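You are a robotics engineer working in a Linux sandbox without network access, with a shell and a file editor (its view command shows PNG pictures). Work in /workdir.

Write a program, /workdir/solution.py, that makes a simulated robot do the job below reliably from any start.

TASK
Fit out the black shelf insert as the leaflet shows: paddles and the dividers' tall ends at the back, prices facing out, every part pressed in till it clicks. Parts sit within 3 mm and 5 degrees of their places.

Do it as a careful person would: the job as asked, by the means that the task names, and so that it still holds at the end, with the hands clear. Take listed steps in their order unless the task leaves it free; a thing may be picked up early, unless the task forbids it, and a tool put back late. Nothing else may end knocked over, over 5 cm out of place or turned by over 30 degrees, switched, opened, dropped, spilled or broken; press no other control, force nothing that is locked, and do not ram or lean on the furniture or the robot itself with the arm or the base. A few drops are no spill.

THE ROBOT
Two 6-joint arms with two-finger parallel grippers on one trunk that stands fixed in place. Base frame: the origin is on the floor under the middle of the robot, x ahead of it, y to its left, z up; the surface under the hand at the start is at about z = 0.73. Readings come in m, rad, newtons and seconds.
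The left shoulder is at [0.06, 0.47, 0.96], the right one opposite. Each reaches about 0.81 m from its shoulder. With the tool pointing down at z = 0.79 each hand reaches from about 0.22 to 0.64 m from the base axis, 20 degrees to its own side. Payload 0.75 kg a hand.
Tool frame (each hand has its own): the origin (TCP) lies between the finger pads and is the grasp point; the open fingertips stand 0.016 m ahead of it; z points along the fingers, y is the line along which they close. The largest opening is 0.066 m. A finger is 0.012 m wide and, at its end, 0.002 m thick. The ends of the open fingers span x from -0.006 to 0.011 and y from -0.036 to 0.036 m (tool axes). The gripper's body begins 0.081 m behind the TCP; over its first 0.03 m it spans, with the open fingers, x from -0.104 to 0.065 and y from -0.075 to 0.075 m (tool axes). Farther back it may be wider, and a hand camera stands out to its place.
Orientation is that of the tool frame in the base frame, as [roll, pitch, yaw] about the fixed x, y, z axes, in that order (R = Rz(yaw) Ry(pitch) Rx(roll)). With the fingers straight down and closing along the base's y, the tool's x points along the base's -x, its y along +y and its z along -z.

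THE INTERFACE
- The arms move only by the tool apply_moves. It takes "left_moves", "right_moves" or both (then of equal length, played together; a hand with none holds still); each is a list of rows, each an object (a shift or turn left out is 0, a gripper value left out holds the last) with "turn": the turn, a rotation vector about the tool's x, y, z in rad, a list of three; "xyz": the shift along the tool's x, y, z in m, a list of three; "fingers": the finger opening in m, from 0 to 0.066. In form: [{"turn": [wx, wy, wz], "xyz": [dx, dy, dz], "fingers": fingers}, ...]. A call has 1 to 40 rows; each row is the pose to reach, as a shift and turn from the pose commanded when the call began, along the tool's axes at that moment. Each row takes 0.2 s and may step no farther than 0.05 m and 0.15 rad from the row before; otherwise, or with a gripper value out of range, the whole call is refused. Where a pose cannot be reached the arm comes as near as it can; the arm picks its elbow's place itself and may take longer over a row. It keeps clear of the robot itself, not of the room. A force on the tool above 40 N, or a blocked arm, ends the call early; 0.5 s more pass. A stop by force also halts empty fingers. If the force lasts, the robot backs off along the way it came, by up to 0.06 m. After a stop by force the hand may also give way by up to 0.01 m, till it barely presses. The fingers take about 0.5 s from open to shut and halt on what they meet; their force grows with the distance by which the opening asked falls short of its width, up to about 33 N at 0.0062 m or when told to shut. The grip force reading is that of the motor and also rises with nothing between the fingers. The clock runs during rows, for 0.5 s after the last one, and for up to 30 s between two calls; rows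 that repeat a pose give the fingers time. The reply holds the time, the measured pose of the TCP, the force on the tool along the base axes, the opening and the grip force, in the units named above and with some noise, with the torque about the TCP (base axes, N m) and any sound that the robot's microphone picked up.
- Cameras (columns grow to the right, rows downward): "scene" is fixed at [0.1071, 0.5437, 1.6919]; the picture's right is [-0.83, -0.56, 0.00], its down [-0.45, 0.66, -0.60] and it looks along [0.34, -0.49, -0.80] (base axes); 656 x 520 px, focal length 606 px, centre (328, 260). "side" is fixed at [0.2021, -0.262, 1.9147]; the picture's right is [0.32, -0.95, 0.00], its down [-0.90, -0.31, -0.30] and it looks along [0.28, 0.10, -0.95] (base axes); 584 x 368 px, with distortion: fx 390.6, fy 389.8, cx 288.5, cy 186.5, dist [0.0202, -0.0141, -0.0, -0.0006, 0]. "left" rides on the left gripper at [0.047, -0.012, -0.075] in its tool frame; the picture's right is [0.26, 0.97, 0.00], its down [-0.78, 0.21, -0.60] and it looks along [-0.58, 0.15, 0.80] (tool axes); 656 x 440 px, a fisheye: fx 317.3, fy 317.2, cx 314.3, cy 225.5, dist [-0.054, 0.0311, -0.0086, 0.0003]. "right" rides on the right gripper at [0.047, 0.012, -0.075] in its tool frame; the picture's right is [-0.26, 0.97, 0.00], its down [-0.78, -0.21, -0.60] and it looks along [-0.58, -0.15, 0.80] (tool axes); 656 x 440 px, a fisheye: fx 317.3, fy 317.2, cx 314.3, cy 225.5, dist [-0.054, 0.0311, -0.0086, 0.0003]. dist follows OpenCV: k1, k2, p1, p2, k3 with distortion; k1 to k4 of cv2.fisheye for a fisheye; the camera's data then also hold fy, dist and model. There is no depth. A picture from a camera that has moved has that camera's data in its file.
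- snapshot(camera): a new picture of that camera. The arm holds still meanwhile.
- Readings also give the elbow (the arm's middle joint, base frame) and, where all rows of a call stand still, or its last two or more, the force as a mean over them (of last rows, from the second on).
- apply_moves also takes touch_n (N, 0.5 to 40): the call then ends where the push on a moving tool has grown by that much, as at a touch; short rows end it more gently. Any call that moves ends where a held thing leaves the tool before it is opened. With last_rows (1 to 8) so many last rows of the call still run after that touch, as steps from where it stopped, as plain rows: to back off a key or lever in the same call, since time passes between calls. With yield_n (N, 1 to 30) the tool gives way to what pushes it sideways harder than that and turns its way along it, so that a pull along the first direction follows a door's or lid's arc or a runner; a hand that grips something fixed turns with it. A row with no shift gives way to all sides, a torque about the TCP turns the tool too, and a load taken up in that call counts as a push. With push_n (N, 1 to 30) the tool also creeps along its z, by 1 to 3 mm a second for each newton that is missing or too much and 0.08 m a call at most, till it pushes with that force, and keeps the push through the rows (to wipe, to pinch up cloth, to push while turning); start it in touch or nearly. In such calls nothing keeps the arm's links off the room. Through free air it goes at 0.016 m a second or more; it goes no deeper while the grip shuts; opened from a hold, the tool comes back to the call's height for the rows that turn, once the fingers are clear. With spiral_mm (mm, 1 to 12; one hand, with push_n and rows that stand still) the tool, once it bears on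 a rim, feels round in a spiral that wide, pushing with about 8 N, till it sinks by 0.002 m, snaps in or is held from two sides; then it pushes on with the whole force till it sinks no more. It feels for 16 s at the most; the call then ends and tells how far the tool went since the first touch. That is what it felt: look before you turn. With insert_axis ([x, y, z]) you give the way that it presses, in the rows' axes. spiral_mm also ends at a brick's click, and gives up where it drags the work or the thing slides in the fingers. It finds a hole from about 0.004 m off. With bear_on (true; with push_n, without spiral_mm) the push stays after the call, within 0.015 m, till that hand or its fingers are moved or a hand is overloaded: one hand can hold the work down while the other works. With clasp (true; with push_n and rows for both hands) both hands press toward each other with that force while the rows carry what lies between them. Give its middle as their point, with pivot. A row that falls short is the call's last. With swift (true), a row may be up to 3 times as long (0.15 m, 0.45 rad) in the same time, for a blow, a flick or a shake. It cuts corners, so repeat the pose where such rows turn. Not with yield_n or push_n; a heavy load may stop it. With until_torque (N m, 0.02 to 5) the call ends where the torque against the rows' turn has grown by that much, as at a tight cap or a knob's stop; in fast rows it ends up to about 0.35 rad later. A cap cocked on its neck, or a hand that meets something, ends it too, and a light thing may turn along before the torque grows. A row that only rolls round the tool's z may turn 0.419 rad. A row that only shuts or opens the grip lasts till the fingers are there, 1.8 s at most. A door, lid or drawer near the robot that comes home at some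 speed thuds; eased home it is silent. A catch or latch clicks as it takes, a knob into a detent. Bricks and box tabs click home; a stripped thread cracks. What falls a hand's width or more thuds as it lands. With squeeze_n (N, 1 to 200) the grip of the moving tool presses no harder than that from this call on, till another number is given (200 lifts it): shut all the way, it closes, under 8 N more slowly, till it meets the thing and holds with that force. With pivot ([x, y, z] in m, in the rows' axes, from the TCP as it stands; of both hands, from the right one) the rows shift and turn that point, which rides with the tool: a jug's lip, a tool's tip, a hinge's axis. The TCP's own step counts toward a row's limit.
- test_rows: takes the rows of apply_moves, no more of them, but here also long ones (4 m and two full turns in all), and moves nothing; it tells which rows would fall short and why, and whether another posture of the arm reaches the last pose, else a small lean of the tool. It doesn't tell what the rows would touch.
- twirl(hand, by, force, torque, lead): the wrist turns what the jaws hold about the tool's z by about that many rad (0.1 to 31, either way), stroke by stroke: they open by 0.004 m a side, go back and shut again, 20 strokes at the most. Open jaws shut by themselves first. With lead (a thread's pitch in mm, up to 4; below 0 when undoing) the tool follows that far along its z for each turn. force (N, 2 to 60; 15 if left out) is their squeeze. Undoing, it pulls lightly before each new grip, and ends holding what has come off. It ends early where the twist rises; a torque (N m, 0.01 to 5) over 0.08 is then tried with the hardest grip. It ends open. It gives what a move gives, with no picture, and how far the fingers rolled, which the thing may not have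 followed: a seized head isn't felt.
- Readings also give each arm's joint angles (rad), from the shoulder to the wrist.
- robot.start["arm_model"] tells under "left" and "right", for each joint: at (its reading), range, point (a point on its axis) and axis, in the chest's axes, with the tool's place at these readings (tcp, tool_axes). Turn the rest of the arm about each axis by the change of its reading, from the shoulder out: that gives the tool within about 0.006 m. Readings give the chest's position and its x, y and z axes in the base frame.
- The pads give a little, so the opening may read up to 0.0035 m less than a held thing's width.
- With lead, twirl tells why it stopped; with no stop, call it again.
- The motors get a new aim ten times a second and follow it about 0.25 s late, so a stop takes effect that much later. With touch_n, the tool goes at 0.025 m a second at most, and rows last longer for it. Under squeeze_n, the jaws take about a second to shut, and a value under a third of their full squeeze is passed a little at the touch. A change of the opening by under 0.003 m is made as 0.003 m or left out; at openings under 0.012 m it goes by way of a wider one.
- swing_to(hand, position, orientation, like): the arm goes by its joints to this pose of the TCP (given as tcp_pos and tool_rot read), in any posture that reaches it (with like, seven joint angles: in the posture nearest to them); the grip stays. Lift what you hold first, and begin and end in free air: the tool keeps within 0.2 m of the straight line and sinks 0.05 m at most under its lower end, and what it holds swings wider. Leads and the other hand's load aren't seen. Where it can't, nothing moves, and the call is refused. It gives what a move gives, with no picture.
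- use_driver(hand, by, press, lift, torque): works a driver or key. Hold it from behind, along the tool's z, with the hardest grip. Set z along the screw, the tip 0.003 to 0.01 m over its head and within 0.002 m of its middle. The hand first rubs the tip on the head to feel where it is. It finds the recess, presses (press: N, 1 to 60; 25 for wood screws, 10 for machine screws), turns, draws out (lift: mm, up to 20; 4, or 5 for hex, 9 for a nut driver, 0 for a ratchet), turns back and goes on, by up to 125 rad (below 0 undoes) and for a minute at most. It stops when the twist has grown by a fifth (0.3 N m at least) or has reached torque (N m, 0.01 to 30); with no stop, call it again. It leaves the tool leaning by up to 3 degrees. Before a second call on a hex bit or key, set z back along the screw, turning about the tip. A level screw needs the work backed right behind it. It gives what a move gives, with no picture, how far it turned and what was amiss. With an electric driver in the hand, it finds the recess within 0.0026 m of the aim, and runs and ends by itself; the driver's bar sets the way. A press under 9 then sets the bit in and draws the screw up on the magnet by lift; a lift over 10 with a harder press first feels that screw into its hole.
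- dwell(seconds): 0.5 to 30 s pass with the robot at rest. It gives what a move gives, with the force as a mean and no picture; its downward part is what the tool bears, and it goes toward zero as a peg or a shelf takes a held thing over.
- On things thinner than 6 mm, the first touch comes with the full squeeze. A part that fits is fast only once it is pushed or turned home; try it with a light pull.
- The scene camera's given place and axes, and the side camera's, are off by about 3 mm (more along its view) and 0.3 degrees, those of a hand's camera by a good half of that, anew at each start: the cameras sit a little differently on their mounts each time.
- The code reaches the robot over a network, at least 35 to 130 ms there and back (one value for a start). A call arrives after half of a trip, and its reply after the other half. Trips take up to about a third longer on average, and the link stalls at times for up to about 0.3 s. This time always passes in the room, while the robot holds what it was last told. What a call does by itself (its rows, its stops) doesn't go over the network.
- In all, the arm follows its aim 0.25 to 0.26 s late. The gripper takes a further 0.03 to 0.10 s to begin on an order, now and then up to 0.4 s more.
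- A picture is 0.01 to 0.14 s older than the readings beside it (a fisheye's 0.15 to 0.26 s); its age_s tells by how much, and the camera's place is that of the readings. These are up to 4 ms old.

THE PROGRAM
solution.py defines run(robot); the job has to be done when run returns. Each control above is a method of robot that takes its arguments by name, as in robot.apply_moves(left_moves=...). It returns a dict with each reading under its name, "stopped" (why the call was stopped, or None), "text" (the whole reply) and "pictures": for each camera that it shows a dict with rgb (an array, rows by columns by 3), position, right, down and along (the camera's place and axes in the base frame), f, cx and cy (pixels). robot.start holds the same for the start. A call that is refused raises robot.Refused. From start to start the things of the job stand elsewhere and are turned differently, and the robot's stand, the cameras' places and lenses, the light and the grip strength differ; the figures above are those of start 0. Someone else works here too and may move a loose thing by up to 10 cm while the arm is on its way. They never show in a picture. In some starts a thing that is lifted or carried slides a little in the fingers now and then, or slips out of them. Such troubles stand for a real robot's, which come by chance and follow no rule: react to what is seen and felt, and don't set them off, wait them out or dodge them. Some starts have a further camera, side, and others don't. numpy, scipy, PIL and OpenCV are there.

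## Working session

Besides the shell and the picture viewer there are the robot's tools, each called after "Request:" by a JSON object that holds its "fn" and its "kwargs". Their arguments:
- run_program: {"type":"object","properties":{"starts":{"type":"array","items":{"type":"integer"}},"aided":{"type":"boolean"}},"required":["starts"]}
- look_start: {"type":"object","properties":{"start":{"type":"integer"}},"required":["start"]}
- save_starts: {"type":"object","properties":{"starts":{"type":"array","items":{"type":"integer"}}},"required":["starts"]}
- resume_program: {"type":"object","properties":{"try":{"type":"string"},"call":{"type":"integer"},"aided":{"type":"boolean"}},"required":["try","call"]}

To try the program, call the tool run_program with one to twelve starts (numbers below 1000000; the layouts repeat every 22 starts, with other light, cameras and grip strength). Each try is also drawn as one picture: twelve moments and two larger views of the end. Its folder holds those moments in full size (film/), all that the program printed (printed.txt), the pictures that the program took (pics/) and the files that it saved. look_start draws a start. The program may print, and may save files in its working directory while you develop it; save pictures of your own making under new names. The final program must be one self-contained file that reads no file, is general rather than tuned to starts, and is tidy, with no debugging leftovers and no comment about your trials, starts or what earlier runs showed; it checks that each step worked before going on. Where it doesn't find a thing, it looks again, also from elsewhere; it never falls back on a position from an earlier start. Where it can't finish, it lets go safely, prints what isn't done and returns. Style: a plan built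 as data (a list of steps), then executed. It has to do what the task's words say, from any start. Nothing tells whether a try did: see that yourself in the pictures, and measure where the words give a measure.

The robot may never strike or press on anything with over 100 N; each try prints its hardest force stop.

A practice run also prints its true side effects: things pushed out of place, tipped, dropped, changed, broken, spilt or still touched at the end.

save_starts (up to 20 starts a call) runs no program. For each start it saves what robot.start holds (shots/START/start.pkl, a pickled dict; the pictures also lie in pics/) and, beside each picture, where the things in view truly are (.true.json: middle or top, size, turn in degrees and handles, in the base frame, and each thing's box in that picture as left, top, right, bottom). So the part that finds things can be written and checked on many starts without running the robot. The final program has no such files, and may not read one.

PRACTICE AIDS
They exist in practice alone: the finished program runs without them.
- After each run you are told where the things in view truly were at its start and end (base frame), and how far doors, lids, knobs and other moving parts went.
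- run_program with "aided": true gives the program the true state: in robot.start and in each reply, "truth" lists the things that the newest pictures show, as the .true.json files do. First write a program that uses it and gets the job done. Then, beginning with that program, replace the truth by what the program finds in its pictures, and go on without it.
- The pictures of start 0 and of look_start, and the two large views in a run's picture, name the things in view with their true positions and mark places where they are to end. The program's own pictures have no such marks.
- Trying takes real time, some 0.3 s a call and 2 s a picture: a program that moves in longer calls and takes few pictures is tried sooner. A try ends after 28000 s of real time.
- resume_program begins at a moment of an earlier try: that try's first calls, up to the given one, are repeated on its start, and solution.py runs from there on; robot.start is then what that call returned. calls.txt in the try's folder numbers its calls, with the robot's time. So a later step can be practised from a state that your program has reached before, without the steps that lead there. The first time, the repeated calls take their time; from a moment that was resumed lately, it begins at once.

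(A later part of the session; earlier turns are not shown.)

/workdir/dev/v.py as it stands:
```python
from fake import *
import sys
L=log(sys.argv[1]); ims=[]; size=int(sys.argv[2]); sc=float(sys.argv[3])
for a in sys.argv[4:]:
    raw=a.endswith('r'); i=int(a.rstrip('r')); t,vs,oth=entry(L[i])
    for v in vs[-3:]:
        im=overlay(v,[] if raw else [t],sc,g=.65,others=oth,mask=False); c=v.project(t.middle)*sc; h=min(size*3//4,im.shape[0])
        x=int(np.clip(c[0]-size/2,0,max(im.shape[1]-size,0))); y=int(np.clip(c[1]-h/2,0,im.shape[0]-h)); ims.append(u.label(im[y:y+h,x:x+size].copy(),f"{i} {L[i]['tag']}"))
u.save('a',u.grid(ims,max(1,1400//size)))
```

View /workdir/runs/015_start16/film.png

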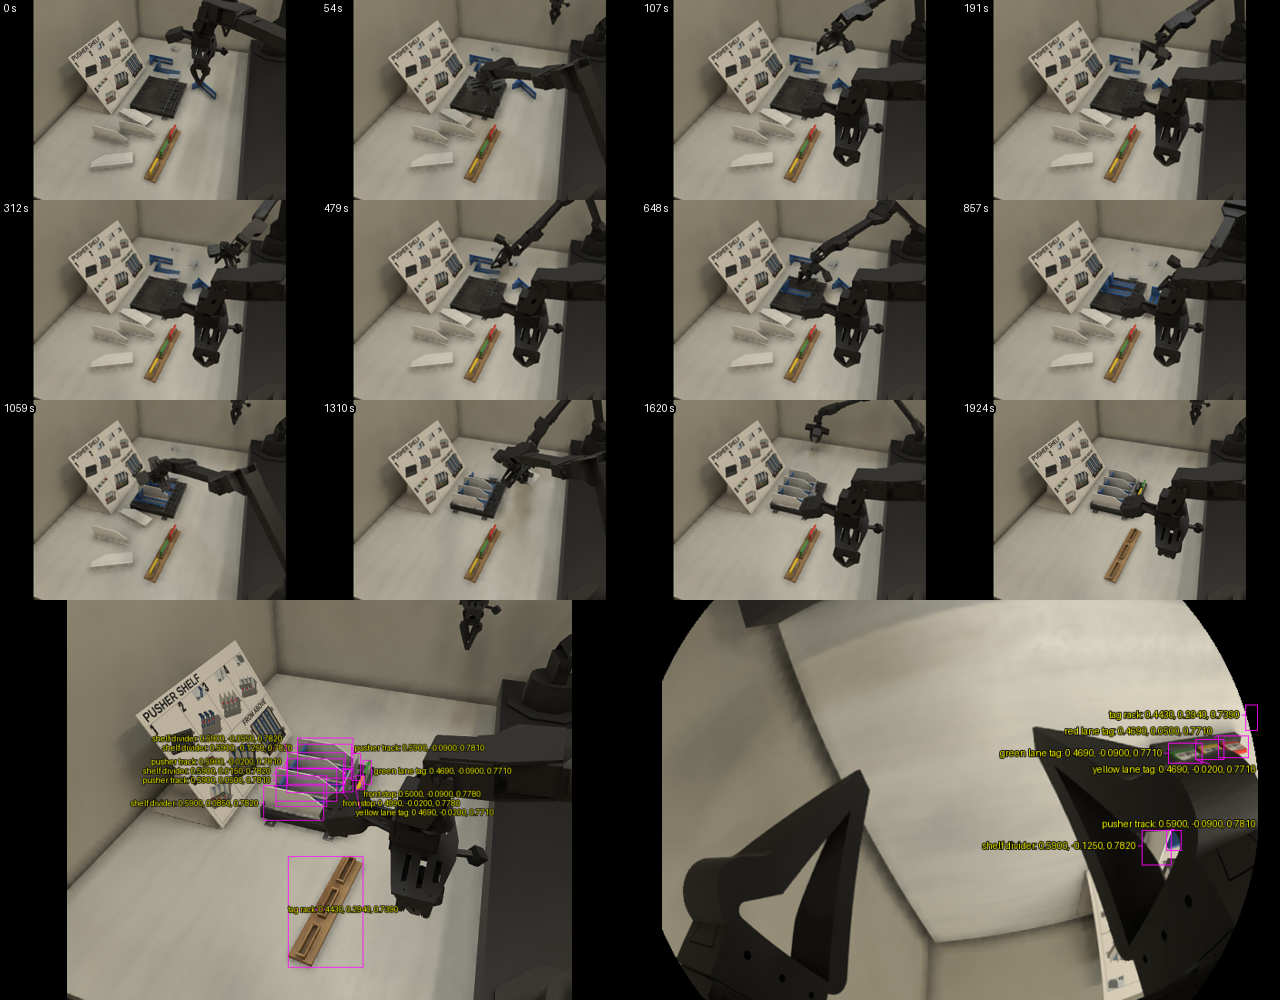

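```bash
cd /workdir
mkdir -p dev/v015; cp dev/src/*.py dev/v015/; for s in 1 5 11 16; do echo "=== $s"; grep -E "^==|Setback|   >|stock|redness|leaflet" runs/015_start$s/printed.txt | grep -v "heard\|snap" | sed -e "s/Step(kind=//; s/'take'/T/g; s/'fit'/F/g; s/'put'/P/g; s/'right'/R/g; s/'left'/L/g; s/\(\.[0-9][0-9]\)[0-9]\{6,\}/\1/" | cut -c1-220; done
```

```text
=== 1
leaflet (np.float64(0.89), 1508) [-0.    -0.006 -0.023  0.733 -0.002  0.73 ]
  #0 stock lea(0.810,-0.004,0.862 t0) rac(0.438,0.265,0.737 t0) redtag(0.435,0.177,0.756 t0) greentag(0.438,0.265,0.756 t0) yellowtag(0.443,0.353,0.756 t0) tra(0.377,-0.451,0.748 t91) tra(0.563,-0.341,0.748 t90) tra(0.54
redness [ 1.05  0.28 -0.98]
== 'track', x=0, y=0) 3.32 [(T, R, 40), (F, R, 40)] call 125 t 375.6 cpu 58
== 'track', x=0, y=-70) 3.27 [(T, R, 5), (P, R, 5), (T, R, 38), (F, R, 38)] call 167 t 496.8 cpu 66
== 'track', x=0, y=70) 5.19 [(T, R, 6), ('hold_out', R, 6), ('take_over', L, 40), (F, L, 40)] call 233 t 639.5 cpu 73
== 'divider', x=0, y=35) 0.82 [(T, L, 4), (F, L, 4)] call 284 t 751.7 cpu 89
== 'divider', x=0, y=105) 0.37 [(T, L, 4), (F, L, 4)] call 312 t 820.3 cpu 94
== 'divider', x=0, y=-35) 3.71 [(T, L, 4), ('hold_out', L, 4), ('take_over', R, 4), (F, R, 4)] call 353 t 906.8 cpu 102
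== 'divider', x=0, y=-105) 3.78 [(T, L, 4), ('hold_out', L, 4), ('take_over', R, 4), (F, R, 4)] call 413 t 1036.8 cpu 110
== 'stop', x=-90.5, y=70) 3.82 [(T, L, 8), (P, L, 8), (T, L, 58), (F, L, 58)] call 471 t 1175.0 cpu 126
Setback: the stop is not where it was
  #77 stock lea(0.810,-0.004,0.862 t0) rac(0.438,0.265,0.737 t0) redtag(0.435,0.177,0.756 t0) greentag(0.438,0.265,0.756 t0) yellowtag(0.443,0.353,0.756 t0) sto(0.430,-0.293,0.733 t100) sto(0.637,-0.427,0.734 t97) sto(0.
== 'stop', x=-90.5, y=70) 3.82 [(T, L, 8), (P, L, 8), (T, L, 58), (F, L, 58)] call 507 t 1278.9 cpu 136
== 'stop', x=-90.5, y=0) 3.93 [(T, R, 8), (P, R, 8), (T, R, 58), (F, R, 58)] call 561 t 1403.1 cpu 147
== 'stop', x=-90.5, y=-70) 3.88 [(T, R, 8), (P, R, 8), (T, R, 58), (F, R, 58)] call 606 t 1503.7 cpu 153
Setback: the stop sits otherwise in the fingers than planned
== 'stop', x=-90.5, y=-70) 0.89 [(F, R, 58)] call 643 t 1590.7 cpu 159
== 'tag', x=-121, y=-70) 2.71 [(T, L, 7), (P, L, 7), (T, R, 7), (F, R, 7)] call 661 t 1625.8 cpu 166
== 'tag', x=-121, y=0) 1.15 [(T, L, 7), (F, L, 7)] call 711 t 1729.8 cpu 170
== 'tag', x=-121, y=70) 0.61 [(T, L, 7), (F, L, 7)] call 737 t 1781.0 cpu 174
=== 5
leaflet (np.float64(0.78), 1294) [-0.    -0.006 -0.008  0.718 -0.016  0.73 ]
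  #0 stock lea(0.795,-0.016,0.862 t0) rac(0.431,0.261,0.738 t0) redtag(0.427,0.174,0.756 t1) greentag(0.430,0.262,0.756 t0) yellowtag(0.435,0.349,0.756 t0) tra(0.428,-0.492,0.748 t90) tra(0.615,-0.221,0.748 t90) tra(0.64
redness [ 1.05  0.25 -0.98]
== 'track', x=0, y=0) 7.09 [(T, R, 6), (P, R, 6), (T, L, 5), (P, L, 5), (T, R, 40), (F, R, 40)] call 122 t 367.8 cpu 63
== 'track', x=0, y=-70) 5.81 [(T, R, 6), (P, R, 6), (T, L, 5), (P, L, 5), (T, R, 38), (F, R, 38)] call 196 t 567.1 cpu 75
Setback: the track is not where it was
  #26 stock lea(0.795,-0.016,0.862 t0) rac(0.431,0.261,0.738 t0) redtag(0.427,0.174,0.756 t1) greentag(0.430,0.262,0.756 t0) yellowtag(0.435,0.349,0.756 t0) tra(0.649,-0.475,0.748 t90) div(0.656,0.249,0.734 t97) div(0.63
== 'track', x=0, y=-70) 3.26 [(T, L, 5), (P, L, 5), (T, R, 38), (F, R, 38)] call 244 t 692.3 cpu 85
Setback: the track is not in its seat
== 'track', x=0, y=-70) 1.15 [(T, R, 38), (F, R, 38)] call 300 t 825.5 cpu 95
Setback: the track sits otherwise in the fingers than planned
== 'track', x=0, y=-70) 0.24 [(F, R, 38)] call 325 t 873.4 cpu 98
Setback: the track is not in its seat
== 'track', x=0, y=-70) 1.15 [(T, R, 38), (F, R, 38)] call 353 t 929.0 cpu 104
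Setback: the track sits otherwise in the fingers than planned
== 'track', x=0, y=-70) 0.25 [(F, R, 38)] call 394 t 1004.8 cpu 108
== 'track', x=0, y=70) 5.11 [(T, R, 6), ('hold_out', R, 6), ('take_over', L, 40), (F, L, 40)] call 428 t 1073.3 cpu 112
== 'divider', x=0, y=35) 0.48 [(T, L, 4), (F, L, 4)] call 483 t 1198.9 cpu 130
Setback: the divider sits otherwise in the fingers than planned
== 'divider', x=0, y=35) 0.20 [(F, L, 4)] call 499 t 1244.4 cpu 133
Setback: the divider sits otherwise in the fingers than planned
== 'divider', x=0, y=35) 0.26 [(F, L, 4)] call 513 t 1269.4 cpu 135
== 'divider', x=0, y=105) 5.98 [(T, L, 4), ('hold_out', L, 4), ('take_over', R, 4), (P, R, 4), (T, L, 4), (F, L, 4)] call 546 t 1337.9 cpu 141
== 'divider', x=0, y=-35) 3.67 [(T, L, 4), ('hold_out', L, 4), ('take_over', R, 4), (F, R, 4)] call 608 t 1473.0 cpu 150
== 'divider', x=0, y=-105) 3.74 [(T, L, 4), ('hold_out', L, 4), ('take_over', R, 4), (F, R, 4)] call 657 t 1573.7 cpu 156
== 'stop', x=-90.5, y=70) 3.74 [(T, R, 8), (P, R, 8), (T, L, 58), (F, L, 58)] call 705 t 1671.9 cpu 169
== 'stop', x=-90.5, y=0) 2.19 [(T, R, 58), (F, R, 58)] call 760 t 1808.7 cpu 179
Setback: the stop is not where it was
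  #138 stock lea(0.795,-0.016,0.862 t0) rac(0.431,0.261,0.738 t0) redtag(0.427,0.174,0.756 t1) greentag(0.430,0.262,0.756 t0) yellowtag(0.435,0.349,0.756 t0) sto(0.491,-0.394,0.734 t98) sto(0.369,-0.392,0.733 t99)
== 'stop', x=-90.5, y=0) 2.20 [(T, R, 58), (F, R, 58)] call 785 t 1887.8 cpu 188
== 'stop', x=-90.5, y=-70) 2.12 [(T, R, 58), (F, R, 58)] call 822 t 1976.2 cpu 195
== 'tag', x=-121, y=-70) 2.72 [(T, L, 7), (P, L, 7), (T, R, 7), (F, R, 7)] call 864 t 2079.5 cpu 207
== 'tag', x=-121, y=0) 1.11 [(T, L, 7), (F, L, 7)] call 909 t 2174.0 cpu 212
== 'tag', x=-121, y=70) 0.61 [(T, L, 7), (F, L, 7)] call 938 t 2240.2 cpu 216
=== 11
leaflet (np.float64(0.70), 1487) [-0.002 -0.006  0.03   0.705 -0.023  0.731]
  #0 stock lea(0.782,-0.021,0.862 t0) rac(0.419,0.309,0.738 t0) redtag(0.411,0.221,0.757 t0) greentag(0.419,0.309,0.756 t0) yellowtag(0.427,0.397,0.756 t0) tra(0.390,-0.137,0.748 t91) tra(0.378,-0.298,0.747 t90) tra(0.62
redness [ 0.87  0.29 -0.79]
== 'track', x=0, y=0) 4.71 [(T, R, 5), (P, R, 5), (T, R, 40), (F, R, 40)] call 126 t 372.9 cpu 56
== 'track', x=0, y=-70) 3.05 [(T, R, 5), (P, R, 5), (T, R, 38), (F, R, 38)] call 181 t 514.1 cpu 65
== 'track', x=0, y=70) 6.75 [(T, R, 6), (P, R, 6), (T, R, 5), (P, R, 5), (T, L, 40), (F, L, 40)] call 242 t 647.8 cpu 72
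Setback: the track is not where it was
  #30 stock lea(0.782,-0.021,0.862 t0) rac(0.419,0.309,0.738 t0) redtag(0.411,0.221,0.757 t0) greentag(0.419,0.309,0.756 t0) yellowtag(0.427,0.397,0.756 t0) div(0.642,0.300,0.736 t97) div(0.516,0.218,0.735 t98) div(0.623
== 'track', x=0, y=70) 5.40 [(T, R, 6), ('hold_out', R, 6), ('take_over', L, 40), (F, L, 40)] call 262 t 699.9 cpu 78
== 'divider', x=0, y=35) 3.01 [(T, L, 4), (P, L, 4), (T, L, 4), (F, L, 4)] call 315 t 823.6 cpu 95
== 'divider', x=0, y=105) 5.81 [(T, L, 4), ('hold_out', L, 4), ('take_over', R, 4), (P, R, 4), (T, L, 4), (F, L, 4)] call 377 t 971.9 cpu 107
== 'divider', x=0, y=-35) 3.79 [(T, L, 4), ('hold_out', L, 4), ('take_over', R, 4), (F, R, 4)] call 438 t 1096.8 cpu 115
== 'divider', x=0, y=-105) 3.79 [(T, L, 4), ('hold_out', L, 4), ('take_over', R, 4), (F, R, 4)] call 495 t 1234.7 cpu 124
== 'stop', x=-90.5, y=70) 3.81 [(T, R, 8), (P, R, 8), (T, L, 58), (F, L, 58)] call 543 t 1342.7 cpu 138
== 'stop', x=-90.5, y=0) 3.92 [(T, R, 8), (P, R, 8), (T, R, 58), (F, R, 58)] call 601 t 1483.1 cpu 147
Setback: the stop sits otherwise in the fingers than planned
== 'stop', x=-90.5, y=0) 3.26 [(P, R, 8), (T, R, 58), (F, R, 58)] call 612 t 1514.2 cpu 149
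== 'stop', x=-90.5, y=-70) 3.65 [(T, R, 58), (F, R, 58)] call 655 t 1608.9 cpu 158
== 'tag', x=-121, y=-70) 2.69 [(T, L, 7), (P, L, 7), (T, R, 7), (F, R, 7)] call 694 t 1709.0 cpu 171
== 'tag', x=-121, y=0) 1.17 [(T, L, 7), (F, L, 7)] call 740 t 1812.9 cpu 177
== 'tag', x=-121, y=70) 0.61 [(T, L, 7), (F, L, 7)] call 767 t 1872.6 cpu 181
=== 16
leaflet (np.float64(0.87), 1415) [-0.001 -0.003 -0.02   0.736 -0.043  0.73 ]
  #0 stock lea(0.814,-0.045,0.862 t0) rac(0.452,0.290,0.737 t1) yellowtag(0.460,0.377,0.756 t0) greentag(0.451,0.290,0.756 t1) redtag(0.443,0.202,0.756 t0) tra(0.674,-0.316,0.748 t91) tra(0.382,-0.125,0.748 t91) tra(0.60
redness [ 1.05  0.27 -0.99]
== 'track', x=0, y=0) 3.44 [(T, R, 40), (F, R, 40)] call 123 t 361.7 cpu 56
Setback: the track is not where it was
  #3 stock lea(0.814,-0.045,0.862 t0) rac(0.452,0.290,0.737 t1) yellowtag(0.460,0.377,0.756 t0) greentag(0.451,0.290,0.756 t1) redtag(0.443,0.202,0.756 t0) tra(0.674,-0.315,0.748 t90) tra(0.382,-0.125,0.748 t91) div(0.62
== 'track', x=0, y=0) 3.42 [(T, R, 40), (F, R, 40)] call 149 t 455.2 cpu 64
Setback: the track is not where it was
  #6 stock lea(0.814,-0.045,0.862 t0) rac(0.452,0.290,0.737 t1) yellowtag(0.460,0.377,0.756 t0) greentag(0.451,0.290,0.756 t1) redtag(0.443,0.202,0.756 t0) tra(0.673,-0.315,0.747 t90) tra(0.382,-0.125,0.748 t91) div(0.62
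== 'track', x=0, y=0) 5.11 [(T, R, 38), (P, R, 38), (T, R, 40), (F, R, 40)] call 173 t 519.4 cpu 72
== 'track', x=0, y=-70) 3.70 [(T, R, 5), (P, R, 5), (T, R, 38), (F, R, 38)] call 229 t 640.9 cpu 80
== 'track', x=0, y=70) 6.36 [(T, R, 6), ('hold_out', R, 6), ('take_over', L, 40), (F, L, 40)] call 290 t 777.3 cpu 89
Setback: the track sits otherwise in the fingers than planned
== 'track', x=0, y=70) 6.52 [(P, R, 6), (T, R, 5), (P, R, 5), (T, L, 40), (F, L, 40)] call 304 t 815.0 cpu 92
== 'divider', x=0, y=35) 0.80 [(T, L, 4), (F, L, 4)] call 369 t 953.8 cpu 111
== 'divider', x=0, y=105) 0.29 [(T, L, 4), (F, L, 4)] call 410 t 1051.9 cpu 118
   > 435 apply_moves ['stops so far: 1, the hardest at 40 N', 'stopped in row 6 (left hand): the force on the tool passed its limit at 40 N (the readings are from after the stop); the commanded pose is now the measured o
Setback: the left arm was stopped: stopped in row 6 (left hand): the force on the tool passed its limit at 40 N (the readings are from after the stop); the commanded pose is now the measured one
== 'divider', x=0, y=105) 0.12 [(F, L, 4)] call 437 t 1109.8 cpu 121
== 'divider', x=0, y=-35) 3.72 [(T, L, 4), ('hold_out', L, 4), ('take_over', R, 4), (F, R, 4)] call 458 t 1145.4 cpu 125
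== 'divider', x=0, y=-105) 3.79 [(T, L, 4), ('hold_out', L, 4), ('take_over', R, 4), (F, R, 4)] call 513 t 1266.6 cpu 133
== 'stop', x=-90.5, y=70) 3.84 [(T, R, 8), (P, R, 8), (T, L, 58), (F, L, 58)] call 558 t 1356.3 cpu 147
Setback: the stop sits otherwise in the fingers than planned
== 'stop', x=-90.5, y=70) 3.09 [(P, R, 8), (T, L, 58), (F, L, 58)] call 572 t 1404.9 cpu 149
== 'stop', x=-90.5, y=0) 2.25 [(T, R, 58), (F, R, 58)] call 617 t 1504.9 cpu 157
== 'stop', x=-90.5, y=-70) 3.93 [(T, R, 8), (P, R, 8), (T, R, 58), (F, R, 58)] call 659 t 1604.1 cpu 165
== 'tag', x=-121, y=-70) 2.68 [(T, L, 7), (P, L, 7), (T, R, 7), (F, R, 7)] call 706 t 1699.5 cpu 173
Setback: the tag sits otherwise in the fingers than planned
== 'tag', x=-121, y=-70) 2.49 [(P, L, 7), (T, R, 7), (F, R, 7)] call 716 t 1732.5 cpu 175
Setback: the tag sits otherwise in the fingers than planned
== 'tag', x=-121, y=-70) 2.38 [(P, L, 7), (T, R, 7), (F, R, 7)] call 718 t 1737.6 cpu 175
== 'tag', x=-121, y=0) 1.19 [(T, L, 7), (F, L, 7)] call 754 t 1802.3 cpu 179
== 'tag', x=-121, y=70) 0.61 [(T, L, 7), (F, L, 7)] call 783 t 1862.1 cpu 183
```

```bash
cd /workdir; cat > dev/sb.sh <<'E'
#!/bin/bash
# sb.sh RUN before after : context of each setback
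grep -v "^insert\|^tra.* \[(\|^div.* \[(\|^stop \[(\|^rack \[(\|^tag \[(" /workdir/runs/$1/printed.txt | grep -B${2:-3} -A${3:-0} "Setback" | cut -c1-190
E
chmod +x dev/sb.sh; for s in 1 11 16; do echo "=== $s"; dev/sb.sh 015_start$s 4; done
```

```text
=== 1
- take call 471 t 1175.0 cpu 126
  #75 refit stop [  1.  -25.   16.3   2.8   1.1   1.2] [0.58]
  #76 refit stop [ 3.6  8.8 -1.5  1.8 -1.  -0.3] [0.57 0.48]
 close l gap 24.0 F [-2.6  3.2  1.2] err [ 0.6 -0.8  5.2] [-4.4 -6.3  2.5]
Setback: the stop is not where it was
--
  #110 held stop [ 2.9 56.6 19.4 -5.6 -0.2 -0.2] [0.66]
- fit call 633 t 1566.8 cpu 156
  #111 held stop [  -5.8 -145.6   -1.     5.1    0.1    1.1] [0.73 0.57]
  #112 held stop [  0.9 -15.9  -1.1   0.3   0.3  -0.2] [0.67 0.7 ]
Setback: the stop sits otherwise in the fingers than planned
=== 11
  #28 seat track [  0.5 -17.6  -2.5  -0.1   0.1  -1.3] [0.8]
== Step(kind='track', x=0, y=70) 6.7532867769541225 [('take', 'right', 6), ('put', 'right', 6), ('take', 'right', 5), ('put', 'right', 5), ('take', 'left', 40), ('fit', 'left', 40)] call 242
- take call 242 t 647.8 cpu 72
  #29 refit track [ 0.3 49.6  1.2 -2.3  0.  -1.1] [0.01]
Setback: the track is not where it was
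--
  #107 refit stop [  8.7   9.3 -12.5  -0.1   1.2  -0.5] [0.68 0.64]
 close r gap 23.8 F [ 6.7 -1.3  5.7] err [ 0.7 -0.4  0.9] [0.7 2.9 0.7]
 shut r gap 7.9 F [ 2.  -0.2  1.6] err [ 0.5 -0.3  1. ] [ 0.8  2.5 -1.2]
  #108 held stop [  17.1   -5.2 -159.2   -1.7   -2.6    0.3] [0.65]
Setback: the stop sits otherwise in the fingers than planned
=== 16
- take call 123 t 361.7 cpu 56
  #1 refit track [13.8  6.1  4.4 -1.3  1.1 -0.5] [0.87]
  #2 refit track [-16.5  13.2  -1.1   0.3  -0.7   0.6] [0.87 0.93]
 close r gap 56.1 F [ 1.3  0.9 -1.6] err [2.4 1.3 4.3] [-3.8 -5.3  4.8]
Setback: the track is not where it was
--
- take call 149 t 455.2 cpu 64
  #4 refit track [-5.6  9.7  1.7  0.9 -0.5  0.1] [0.9]
  #5 refit track [ 0.5 -3.1 -0.8 -0.5  0.2  0.5] [0.9 0.9]
 close r gap 55.9 F [ 6.9  3.7 -2.4] err [2.1 1.5 4.4] [-3.7 -8.4  7.5]
Setback: the track is not where it was
--
  #37 held track [ 6.5 -1.2  9.1 -0.6 -2.4 -0.4] [0.82]
- hold_out call 300 t 802.8 cpu 90
- take_over call 301 t 810.0 cpu 90
  #38 held track [-10.1   4.1   3.5   1.1  -1.2  -1. ] [0.79 0.83]
Setback: the track sits otherwise in the fingers than planned
--
  lowered [1.  1.5] [ 0.6 -0.9  1.2]
 press 14 l gap 2.9 F [-10.7  11.2  16.6] ('pos', array([553. ,  79.4, 800.2]))
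 press 22 l gap 2.9 F [-2.5  3.1 22.2] ('pos', array([553. ,  79.7, 800.3]))
   > 435 apply_moves ['stops so far: 1, the hardest at 40 N', 'stopped in row 6 (left hand): the force on the tool passed its limit at 40 N (the readings are from after the stop); the comman
Setback: the left arm was stopped: stopped in row 6 (left hand): the force on the tool passed its limit at 40 N (the readings are from after the stop); the commanded pose is now the measured
--
 shut r gap 8.0 F [10.   5.2  0.7] err [2.  1.2 2.5] [ 0.6 -4.  -2.6]
  #95 held stop [ -2.9 -17.3 -44.4  -0.1   1.1   0.5] [0.51]
- put call 568 t 1389.2 cpu 148
  #96 held stop [  1.    2.9   5.2   2.  -10.1   0.4] [0.66]
Setback: the stop sits otherwise in the fingers than planned
--
  #129 refit tag [ -9.3 -19.5   1.4   1.2  -1.2   0.5] [0.74 0.61]
 close l gap 22.9 F [-6.8  2.8 -2.3] err [-1.4  0.4 -1.1] [ 6.3  0.7 -0.8]
 shut l gap 5.9 F [ 6.8 -3.9  0.1] err [-0.8 -0.1 -1. ] [ 1.4 -1.4 -0.9]
  #130 held tag [155.9  -8.8  11.5   0.6  11.4  -7. ] [0.77]
Setback: the tag sits otherwise in the fingers than planned
== Step(kind='tag', x=-121, y=-70) 2.4955294285112406 [('put', 'left', 7), ('take', 'right', 7), ('fit', 'right', 7)] call 716 t 1732.5 cpu 175
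- put call 716 t 1732.5 cpu 175
  #131 held tag [-113.7    0.8  -10.2    0.1   -5.1    0.7] [0.82]
Setback: the tag sits otherwise in the fingers than planned
```

```bash
cd /workdir; grep -v "^insert" runs/015_start5/printed.txt | awk '/call 196/,/call 546/' | cut -c1-170 | grep -v "^tra.* \[(" ; dev/sb.sh 015_start5 4 | tail -6
```

```text
== Step(kind='track', x=0, y=-70) 5.8174381501508154 [('take', 'right', 6), ('put', 'right', 6), ('take', 'left', 5), ('put', 'left', 5), ('take', 'right', 38), ('fit', '
- take call 196 t 567.1 cpu 75
  #20 refit track [ 7.9 -1.4  0.4 -0.5 -0.4 -0.1] [0.8]
  #21 refit track [-11.5 -16.3  13.7  -0.1   0.5   1.9] [0.78 0.87]
 close r gap 22.2 F [-3.4 -0.7 -1.8] err [ 1.  -0.3  1. ] [ 1.9 -3.3 -1.6]
 shut r gap 5.0 F [-2.8 -0.8 -0.1] err [ 1.1 -0.3  1.1] [-0.2 -3.3 -1.7]
  #22 held track [ 2.   1.4 -2.5  0.2 -0.5  0.1] [0.86]
- put call 206 t 594.3 cpu 76
  #23 held track [-2.2 -2.9  1.3  0.1 -0.1 -0.1] [0.83]
 put r gap 5.0 F [-1.4 -2.5 -3. ] err [ 0.7  1.4 -0.6] [ 8.6  1.4 -0.6]
  #24 refit track [-3.8 -5.1 21.2 -0.6  0.3 -0.1] [0.86]
- take call 215 t 611.8 cpu 76
  #25 refit track [ 3.6 29.1 -9.9  3.1  0.3  0.5] [0.08]
Setback: the track is not where it was
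  #26 stock lea(0.795,-0.016,0.862 t0) rac(0.431,0.261,0.738 t0) redtag(0.427,0.174,0.756 t1) greentag(0.430,0.262,0.756 t0) yellowtag(0.435,0.349,0.756 t0) tra(0.649,-0.
== Step(kind='track', x=0, y=-70) 3.2628811246735037 [('take', 'left', 5), ('put', 'left', 5), ('take', 'right', 38), ('fit', 'right', 38)] call 244 t 692.3 cpu 85
- take call 244 t 692.3 cpu 85
  #27 refit track [-10.    2.3   2.2  -0.3  -0.4  -2. ] [0.86]
  #28 refit track [-1.1 -8.1 -6.1  1.3 -1.3 -0. ] [0.85 0.81]
 close l gap 21.0 F [ 1.3 -4.4 -3.1] err [-1.  -0.9 -0. ] [ 5.2 -1.5  5. ]
 shut l gap 5.1 F [ 2.2 -4.4 -0.3] err [-0.  -1.1  0.8] [ 1.8 -4.6  2.7]
  #29 held track [28.3 -4.8 -2.9  0.3 -0.4 -0.3] [0.83]
- put call 254 t 721.1 cpu 86
  #30 held track [-1.  -6.2 -2.7  0.1  0.4 -0.7] [0.83]
 put l gap 5.1 F [-12.2  12.9  -1. ] err [ 3.  -1.2  2. ] [ 7.2 -4.1  1.8]
  #31 refit track [-15.5   0.2 -10.    0.8  -0.8  -2.3] [0.78]
- take call 263 t 741.8 cpu 87
  #32 refit track [14.4 10.7 -2.8 -0.3  0.3 -0.9] [0.86]
  #33 refit track [ 3.3 -5.4  0.6  0.4 -0.5  0.8] [0.85 0.73]
 close r gap 54.0 F [-4.  -3.9 -0.6] err [-0.3 -0.7  0.2] [ 4.  -1.8 -0.4]
 shut r gap 37.0 F [ 1.9  0.6 -0.1] err [-0.3 -0.   1. ] [0.3 3.2 2.7]
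  #34 held track [12.5 -4.9 -3.5  0.3  0.2 -0.5] [0.68]
- fit call 273 t 767.0 cpu 90
  #35 held track [ 1.9 -6.2  1.  -0.6  0.2  0.4] [0.81 0.68]
  #36 held track [-1.3  9.  -0.9 -0.4  0.1  0. ] [0.78 0.73]
  hover [ 1.2 10.9] [-1.2 -0.8 10. ]
  hover [ 0.9 10.6] [-0.6  0.9 10.3]
  lowered [1.2 1.1] [1.1 0.7 0.6]
 press 14 r gap 37.0 F [ 6.   5.9 13.9] ('pos', array([617.5, -89.2, 802.4]))
 press 22 r gap 37.0 F [-7.9 -9.8 20.5] ('pos', array([617.1, -89.4, 801.9]))
 press 30 r gap 37.0 F [ 6.5  5.8 28.1] ('pos', array([617.2, -89.4, 801.3]))
  #37 held track [ 1.2 20.4  3.  -1.3  0.1  1.9] [0.73 0.71]
  down 0.6 3.8
  #38 seat track [-6.  11.5  3.2 -0.5 -0.1  2.1] [0.81 0.73]
  #39 seat track [-21.5   3.4  17.1   0.2  -1.9   0.2] [0.83]
Setback: the track is not in its seat
== Step(kind='track', x=0, y=-70) 1.1553794650433458 [('take', 'right', 38), ('fit', 'right', 38)] call 300 t 825.5 cpu 95
- take call 300 t 825.5 cpu 95
  #40 refit track [ 35.7  10.5 -16.7  -1.1   1.2   1.1] [0.84]
  #41 refit track [-14.2  15.9   3.    1.5   0.7  -0.8] [0.86 0.67]
 close r gap 54.0 F [ 5.5  6.5 -3.8] err [ 0.1 -0.1 -0.2] [ 0.6 -0.4 -0.4]
 shut r gap 37.0 F [-2.7 -2.6  0. ] err [-0.2 -0.2 -0.2] [ 0.6  2.8 -0.6]
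  #42 held track [ 4.7 41.9 -8.4 -0.2  0.5  2.1] [0.78]
- fit call 311 t 854.9 cpu 96
  #43 held track [-1.6  4.2 -1.9  0.2 -0.  -0.1] [ nan 0.75]
  #44 held track [-10.2   3.2 -11.5   0.    0.1   0.1] [ nan 0.79]
  hover [ 1.2 11.4] [-0.9 -0.4 10.8]
  hover [ 0.9 11.2] [-0.9 -0.8 10.8]
  lowered [2.2 4.9] [ 2.2 -0.2  4.2]
  #45 held track [-6.4 56.4 -8.6 -2.3 -0.3  2.6] [ nan 0.75]
Setback: the track sits otherwise in the fingers than planned
== Step(kind='track', x=0, y=-70) 0.24634289783230737 [('fit', 'right', 38)] call 325 t 873.4 cpu 98
- fit call 325 t 873.4 cpu 98
  #46 held track [  7.6 -52.4  19.5  -0.5  -0.   -0.9] [0.83 0.81]
  #47 held track [-4.3 -3.3  2.3  0.  -0.4 -0.1] [0.77 0.73]
  hover [ 1.3 11.3] [ 0.  -1.3 10.7]
  hover [1.7 9. ] [-1.6 -0.8  8.5]
  hover [0.1 8.5] [-0.1 -0.1  8.4]
  lowered [1.3 1. ] [1.3 0.2 0.8]
 press 14 r gap 37.0 F [-2.5 -4.9 15.4] ('pos', array([620.9, -89.6, 803.3]))
 press 22 r gap 37.0 F [ 7.9  8.6 20.2] ('pos', array([621.1, -89.7, 803. ]))
 press 30 r gap 37.0 F [ 8.1  8.6 28.1] ('pos', array([621.1, -89.8, 802.8]))
  #48 held track [-12.1  24.1   1.3  -1.8  -0.2   1.2] [0.69 0.68]
  down 0.8 2.9
  #49 seat track [-12.6  20.7  14.    0.6  -0.9   0.2] [0.8  0.69]
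  #50 seat track [-22.4   6.3  20.    0.4  -2.1  -0.1] [0.84]
Setback: the track is not in its seat
== Step(kind='track', x=0, y=-70) 1.154670297889594 [('take', 'right', 38), ('fit', 'right', 38)] call 353 t 929.0 cpu 104
- take call 353 t 929.0 cpu 104
  #51 refit track [ 21.   24.8 -16.1  -1.1   1.8   1. ] [0.88]
  #52 refit track [1.7 0.  1.2 1.6 0.6 0.1] [0.88 0.63]
 close r gap 53.9 F [-8.9 -8.7 -0.8] err [-0.4 -0.5  1.4] [-0.4  2.8 -0. ]
 shut r gap 37.0 F [-4.9 -5.7  0.2] err [-0.  -0.   2.9] [-0.2  3.2  1.7]
  #53 held track [-3.8 12.  -8.1  0.3  0.1  0.5] [0.82]
- fit call 364 t 960.0 cpu 105
  #54 held track [  0.5  30.  -12.9  -0.4   0.7   0.9] [ nan 0.72]
  #55 held track [-4.9 -8.5  4.  -0.  -0.8 -0.3] [ nan 0.82]
  hover [ 1.9 12.7] [-0.4 -1.5 11.9]
  hover [ 0.9 10.5] [-0.9 -0.4 10.3]
  lowered [2.  4.4] [2.  0.4 3.7]
 press 14 r gap 37.0 F [ 3.8 -2.4 11.2] ('pos', array([620.2, -91.9, 807.7]))
 press 22 r gap 37.0 F [ 9.3 10.  18.7] ('pos', array([620.6, -91.4, 807. ]))
 press 30 r gap 37.1 F [13.  11.2 25.4] ('pos', array([620.7, -91.1, 806.3]))
  #56 held track [-10.4  48.5  -9.5  -2.6   0.1   2.7] [ nan 0.79]
  down 1.0 5.6
  #57 held track [-0.2 -9.3 -0.4  0.5 -0.1 -0.1] [ nan 0.75]
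  hover [0.9 9.6] [-0.2 -0.8  9.1]
  lowered [2.3 2.8] [ 2.3 -0.1  2.1]
 press 14 r gap 37.0 F [ 5.5  4.1 12.7] ('pos', array([620.3, -92. , 807. ]))
 press 22 r gap 37.0 F [10.2 10.3 19.4] ('pos', array([620.5, -91.7, 806.6]))
 press 30 r gap 37.1 F [ 6.   4.7 25.9] ('pos', array([620.6, -91.3, 805.8]))
  #58 held track [-2.1 35.6 -1.6 -1.8 -0.1  1.7] [nan 0.8]
Setback: the track sits otherwise in the fingers than planned
== Step(kind='track', x=0, y=-70) 0.2562508010662675 [('fit', 'right', 38)] call 394 t 1004.8 cpu 108
- fit call 394 t 1004.8 cpu 108
  #59 held track [-0.5 -2.1  0.7 -0.6  0.1 -0.2] [0.71 0.74]
  #60 held track [ 0.2  3.3 -3.4 -0.  -0.   0.2] [0.68 0.79]
  hover [ 2.  11.2] [-1.9 -0.4 10.6]
  hover [ 1.1 10.2] [-1.  -0.7  9.7]
  lowered [1.8 1.7] [1.7 0.1 1.2]
 press 14 r gap 37.0 F [-0.2 -1.  14.1] ('pos', array([619.5, -91.2, 805.8]))
 press 22 r gap 37.0 F [ 4.6  3.8 20.2] ('pos', array([619.7, -91.1, 805.5]))
 press 30 r gap 37.1 F [ 4.5  6.  27.5] ('pos', array([619.7, -90.9, 804.7]))
  #61 held track [-2.2 36.   1.5 -1.5 -0.   1.8] [0.44 0.79]
  down 0.5 4.4
  #62 seat track [-9.   1.2 24.9  0.7 -1.3 -0.2] [0.8  0.63]
  #63 seat track [-16.4  24.6  -0.5  -0.7  -1.9   0.4] [0.84]
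 poke r gap 0.0 F [ 9.2  6.2 -0.6] err [0.4 1.2 1.4] [ 3.7  0.1 -0.8]
 press 14 r gap 0.0 F [11.6  7.1 16.1] ('pos', array([563.6, -89.8, 772.4]))
 press 22 r gap 0.0 F [-2.6 -2.5 18.6] ('pos', array([563.3, -90.3, 771.3]))
  #64 seat track [  0.3 -19.3  -6.7  -0.    0.4  -1.2] [0.82]
== Step(kind='track', x=0, y=70) 5.118978391387741 [('take', 'right', 6), ('hold_out', 'right', 6), ('take_over', 'left', 40), ('fit', 'left', 40)] call 428 t 1073.3 cpu 
- take call 428 t 1073.3 cpu 112
  #65 refit track [-11.7  -5.    5.3  -0.2  -0.4  -0.4] [0.81]
  #66 refit track [-1.2  2.   3.3 -0.8 -0.4 -0.3] [0.8  0.88]
 close r gap 21.9 F [ 3.6  0.3 -0.6] err [ 0.1 -0.4  2. ] [-0.7 -1.5  0.9]
 shut r gap 5.0 F [-4.1  0.3 -0.2] err [ 0.5 -0.6  2.1] [ 2.6 -1.6 -0.9]
  #67 held track [1.2 3.3 0.7 0.4 0.  0.2] [0.64]
- hold_out call 439 t 1100.9 cpu 113
- take_over call 440 t 1105.8 cpu 113
  #68 held track [  8.6  -3.1 -10.3   2.2  -1.   -0. ] [0.67 0.88]
  #69 held track [-6.1  3.4  2.1 -1.1 -2.2  0.8] [0.67 0.88 0.86]
 close l gap 55.9 F [-2.6  3.4 -2.4] err [-1.1  1.4 -0.5] [ 0.3 -4.5 -5.6]
 shut l gap 39.0 F [0.8 2.2 0.1] err [-0.7  1.  -0.3] [ 2.7 -1.1 -2.8]
  #70 held track [ -2.  -10.4 -16.1   0.1  -1.3   0.8] [0.81 0.85]
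- fit call 453 t 1134.7 cpu 115
  #71 held track [ 5.2  7.7 -1.8  0.1  0.4  0.4] [0.75 0.85]
  #72 held track [ 6.3 -0.6  0.7  0.2  0.   0. ] [0.76 0.83]
  hover [ 0.9 10.4] [ 0.8  0.2 10.2]
  lowered [1.  1.2] [ 0.8 -0.9  0.8]
  #73 held track [  3.7 -14.3   2.1  -0.3   0.4   0.5] [0.75 0.85]
  down 0.5 3.2
  #74 seat track [ 1.5 19.9  0.5 -0.4  0.2  2. ] [0.76 0.9 ]
  #75 seat track [22.5 12.8 -5.8 -0.4  1.6  0.6] [0.85]
 poke l gap 0.0 F [-11.2   9.7   0.9] err [ 0.9 -0.3  3.5] [-3.8  0.7  2.4]
 press 14 l gap 0.0 F [ 8.  -7.6 15.7] ('pos', array([562.7,  52. , 772.2]))
 press 22 l gap 0.0 F [-1.9 -0.6 20.8] ('pos', array([562.6,  52. , 771.8]))
 press 30 l gap 0.0 F [ 19.3 -15.3  28.3] ('pos', array([562.7,  52.1, 770.9]))
  #76 seat track [ -2.5 -23.7  -3.7   0.2  -0.5  -1.6] [0.84]
== Step(kind='divider', x=0, y=35) 0.4869363769284261 [('take', 'left', 4), ('fit', 'left', 4)] call 483 t 1198.9 cpu 130
- take call 483 t 1198.9 cpu 130
  #77 refit divider [-1.8  7.3 -4.9 -0.5 -0.5 -1.2] [0.77]
  #78 refit divider [-2.9 -1.3 -2.9  0.4 -0.2  0.5] [0.8  0.81]
 close l gap 20.1 F [ 0.2 -1.7 -1.8] err [ 0.1 -0.1  0. ] [ 0.2 -3.   3.8]
 shut l gap 2.9 F [ 3.3 -2.6  0.5] err [ 1.1 -0.4  1.3] [-0.1  4.7 -1.3]
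  #79 held divider [15.5 25.6 -3.4 -0.6 -0.5 -5.5] [0.75]
- fit call 493 t 1230.0 cpu 131
  #80 held divider [ 5.7 -9.2 -0.5 -0.9  0.5 -0.3] [0.44 0.82]
Setback: the divider sits otherwise in the fingers than planned
== Step(kind='divider', x=0, y=35) 0.2092205390107575 [('fit', 'left', 4)] call 499 t 1244.4 cpu 133
- fit call 499 t 1244.4 cpu 133
  #81 held divider [ 0.4 -7.2  0.8 -1.   0.2 -0.1] [0.35 0.82]
  #82 held divider [-12.3 -13.    0.6   0.5  -0.    5.4] [0.83 0.84]
  hover [ 0.9 16. ] [ 0.7  0.9 15.1]
  lowered [1.8 4.9] [ 1.  -1.7  4.4]
  #83 held divider [ 4.4 -4.2  5.   0.2  0.3  1. ] [0.86 0.85]
Setback: the divider sits otherwise in the fingers than planned
== Step(kind='divider', x=0, y=35) 0.2647239746724881 [('fit', 'left', 4)] call 513 t 1269.4 cpu 135
- fit call 513 t 1269.4 cpu 135
  #84 held divider [-9.   0.6 -2.6  0.6 -0.6 -0. ] [0.83 0.77]
  #85 held divider [ 2.8  0.7 -1.3 -0.8  0.2 -0. ] [0.89 0.85]
  hover [ 0.6 11.3] [-0.6  0.  10.9]
  lowered [0.8 1.2] [-0.7 -0.7  1.1]
 press 14 l gap 2.9 F [ 3.6 -5.4 16.1] ('pos', array([532.7,  14.4, 794.2]))
 press 22 l gap 2.9 F [-3.4  4.1 24. ] ('pos', array([532.6,  14.4, 794. ]))
 press 30 l gap 2.9 F [ 5.7 -6.2 29.1] ('pos', array([532.7,  14.3, 793.7]))
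  #86 held divider [  1.3 -13.4   5.4  -0.5   0.3   0. ] [0.89 0.86]
  down 1.7 2.9
  #87 seat divider [-1.8 -2.1  2.9 -0.5 -0.   1.3] [0.88 0.88]
  #88 seat divider [-12.1   0.4   3.7  -0.2   0.1   0.5] [0.92]
 poke l gap 0.0 F [ 13.3 -11.3   0. ] err [ 1.1 -1.7  2.6] [ 5.7 -0.5 -2. ]
 press 14 l gap 0.0 F [-12.   11.6  15.3] ('pos', array([578.2,  23. , 826.6]))
 press 22 l gap 0.0 F [-12.6  10.5  17.9] ('pos', array([577.2,  22.9, 825.4]))
  #89 seat divider [ 6.5  2.9  4.5  0.1  0.  -0.9] [0.9]
== Step(kind='divider', x=0, y=105) 5.986913245205942 [('take', 'left', 4), ('hold_out', 'left', 4), ('take_over', 'right', 4), ('put', 'right', 4), ('take', 'left', 4), 
--
== Step(kind='stop', x=-90.5, y=0) 2.1984592985441815 [('take', 'right', 58), ('fit', 'right', 58)] call 760 t 1808.7 cpu 179
- take call 760 t 1808.7 cpu 179
  #136 refit stop [-12.7  -7.5  -0.9   2.   -0.7   1.3] [0.48]
  #137 refit stop [-1.9 -0.6  2.6  0.3  0.5  0.1] [0.48 0.02]
Setback: the stop is not where it was
```

```bash
cd /workdir/dev; export OMP_NUM_THREADS=1; python3 v.py 015_start16 340 2 129 130 130r 131 131r 95 96 96r; cp view/a.png /workdir/view_a.png 2>/dev/null; ls view | head -0; cat u.py | head -30
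```

```text
import pickle,json,numpy as np,cv2,glob,os
def start(s): return pickle.load(open(f'/workdir/shots/{s}/start.pkl','rb'))
def truth(s):
    seen={}
    for c in ['scene','side','left','right']:
        try: t=json.load(open(f'/workdir/shots/{s}/pics/000_{c}.true.json'))
        except: continue
        for th in t['things']:
            seen[(th['name'],tuple(th['centre']))]=th
    return [seen[k] for k in sorted(seen)]
def save(name,rgb,scale=1):
    if scale!=1: rgb=cv2.resize(rgb,None,fx=scale,fy=scale,interpolation=cv2.INTER_CUBIC)
    cv2.imwrite(f'/workdir/view/{name}.png',rgb[...,::-1] if rgb.ndim==3 else rgb)
def grid(ims,n):
    h=max(i.shape[0] for i in ims); w=max(i.shape[1] for i in ims)
    rows=(len(ims)+n-1)//n
    out=np.zeros((rows*h,n*w,3),np.uint8)
    for k,i in enumerate(ims):
        if i.ndim==2: i=np.dstack([i]*3)
        out[k//n*h:k//n*h+i.shape[0],k%n*w:k%n*w+i.shape[1]]=i
    return out
def gam(im,g=0.7): return (255*(im/255.)**g).astype(np.uint8)
def stretch(im,lo,hi): return np.clip((im.astype(float)-lo)*255/(hi-lo),0,255).astype(np.uint8)
def label(im,t):
    im=np.ascontiguousarray(im); cv2.putText(im,str(t),(5,22),0,0.7,(255,255,0),2); return imls: cannot access 'view': No such file or directory
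```

View /workdir/view/a.png

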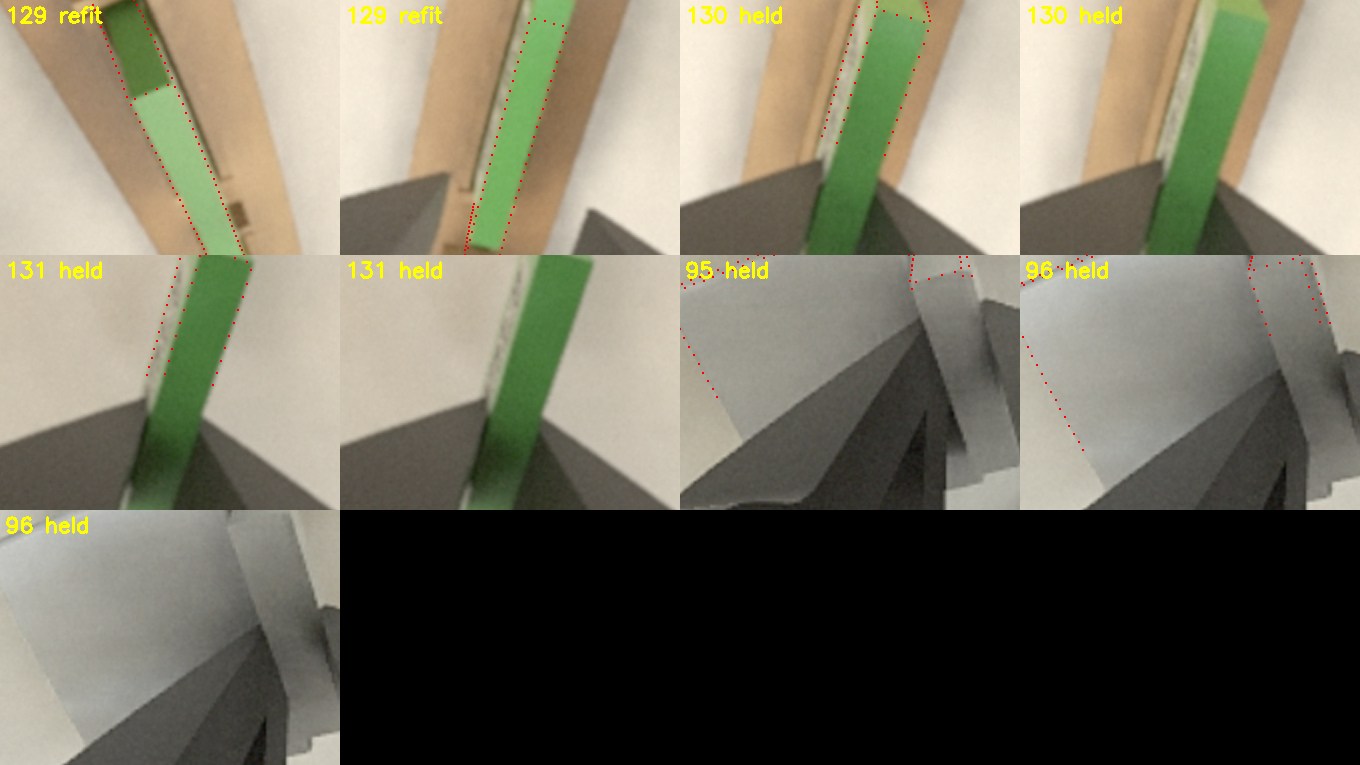

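```bash
cd /workdir/dev; export OMP_NUM_THREADS=1; rm -f /workdir/view_a.png; python3 v.py 015_start16 460 1.2 129 130 131 95 96; grep -A14 "tag', x=-121, y=-70) 2.68" /workdir/runs/015_start16/printed.txt | cut -c1-150
```

```text
== Step(kind='tag', x=-121, y=-70) 2.6898606173469886 [('take', 'left', 7), ('put', 'left', 7), ('take', 'right', 7), ('fit', 'right', 7)] call 706 t 
- take call 706 t 1699.5 cpu 173
  #128 refit tag [-36.  -35.2 -11.1   0.4  -5.5   4.5] [0.73]
  #129 refit tag [ -9.3 -19.5   1.4   1.2  -1.2   0.5] [0.74 0.61]
 close l gap 22.9 F [-6.8  2.8 -2.3] err [-1.4  0.4 -1.1] [ 6.3  0.7 -0.8]
 shut l gap 5.9 F [ 6.8 -3.9  0.1] err [-0.8 -0.1 -1. ] [ 1.4 -1.4 -0.9]
  #130 held tag [155.9  -8.8  11.5   0.6  11.4  -7. ] [0.77]
Setback: the tag sits otherwise in the fingers than planned
== Step(kind='tag', x=-121, y=-70) 2.4955294285112406 [('put', 'left', 7), ('take', 'right', 7), ('fit', 'right', 7)] call 716 t 1732.5 cpu 175
- put call 716 t 1732.5 cpu 175
  #131 held tag [-113.7    0.8  -10.2    0.1   -5.1    0.7] [0.82]
Setback: the tag sits otherwise in the fingers than planned
== Step(kind='tag', x=-121, y=-70) 2.3849811244632404 [('put', 'left', 7), ('take', 'right', 7), ('fit', 'right', 7)] call 718 t 1737.6 cpu 175
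- put call 718 t 1737.6 cpu 175
  #132 held tag [-2.2  0.9 -1.8 -0.  -0.   0.1] [0.82]
```

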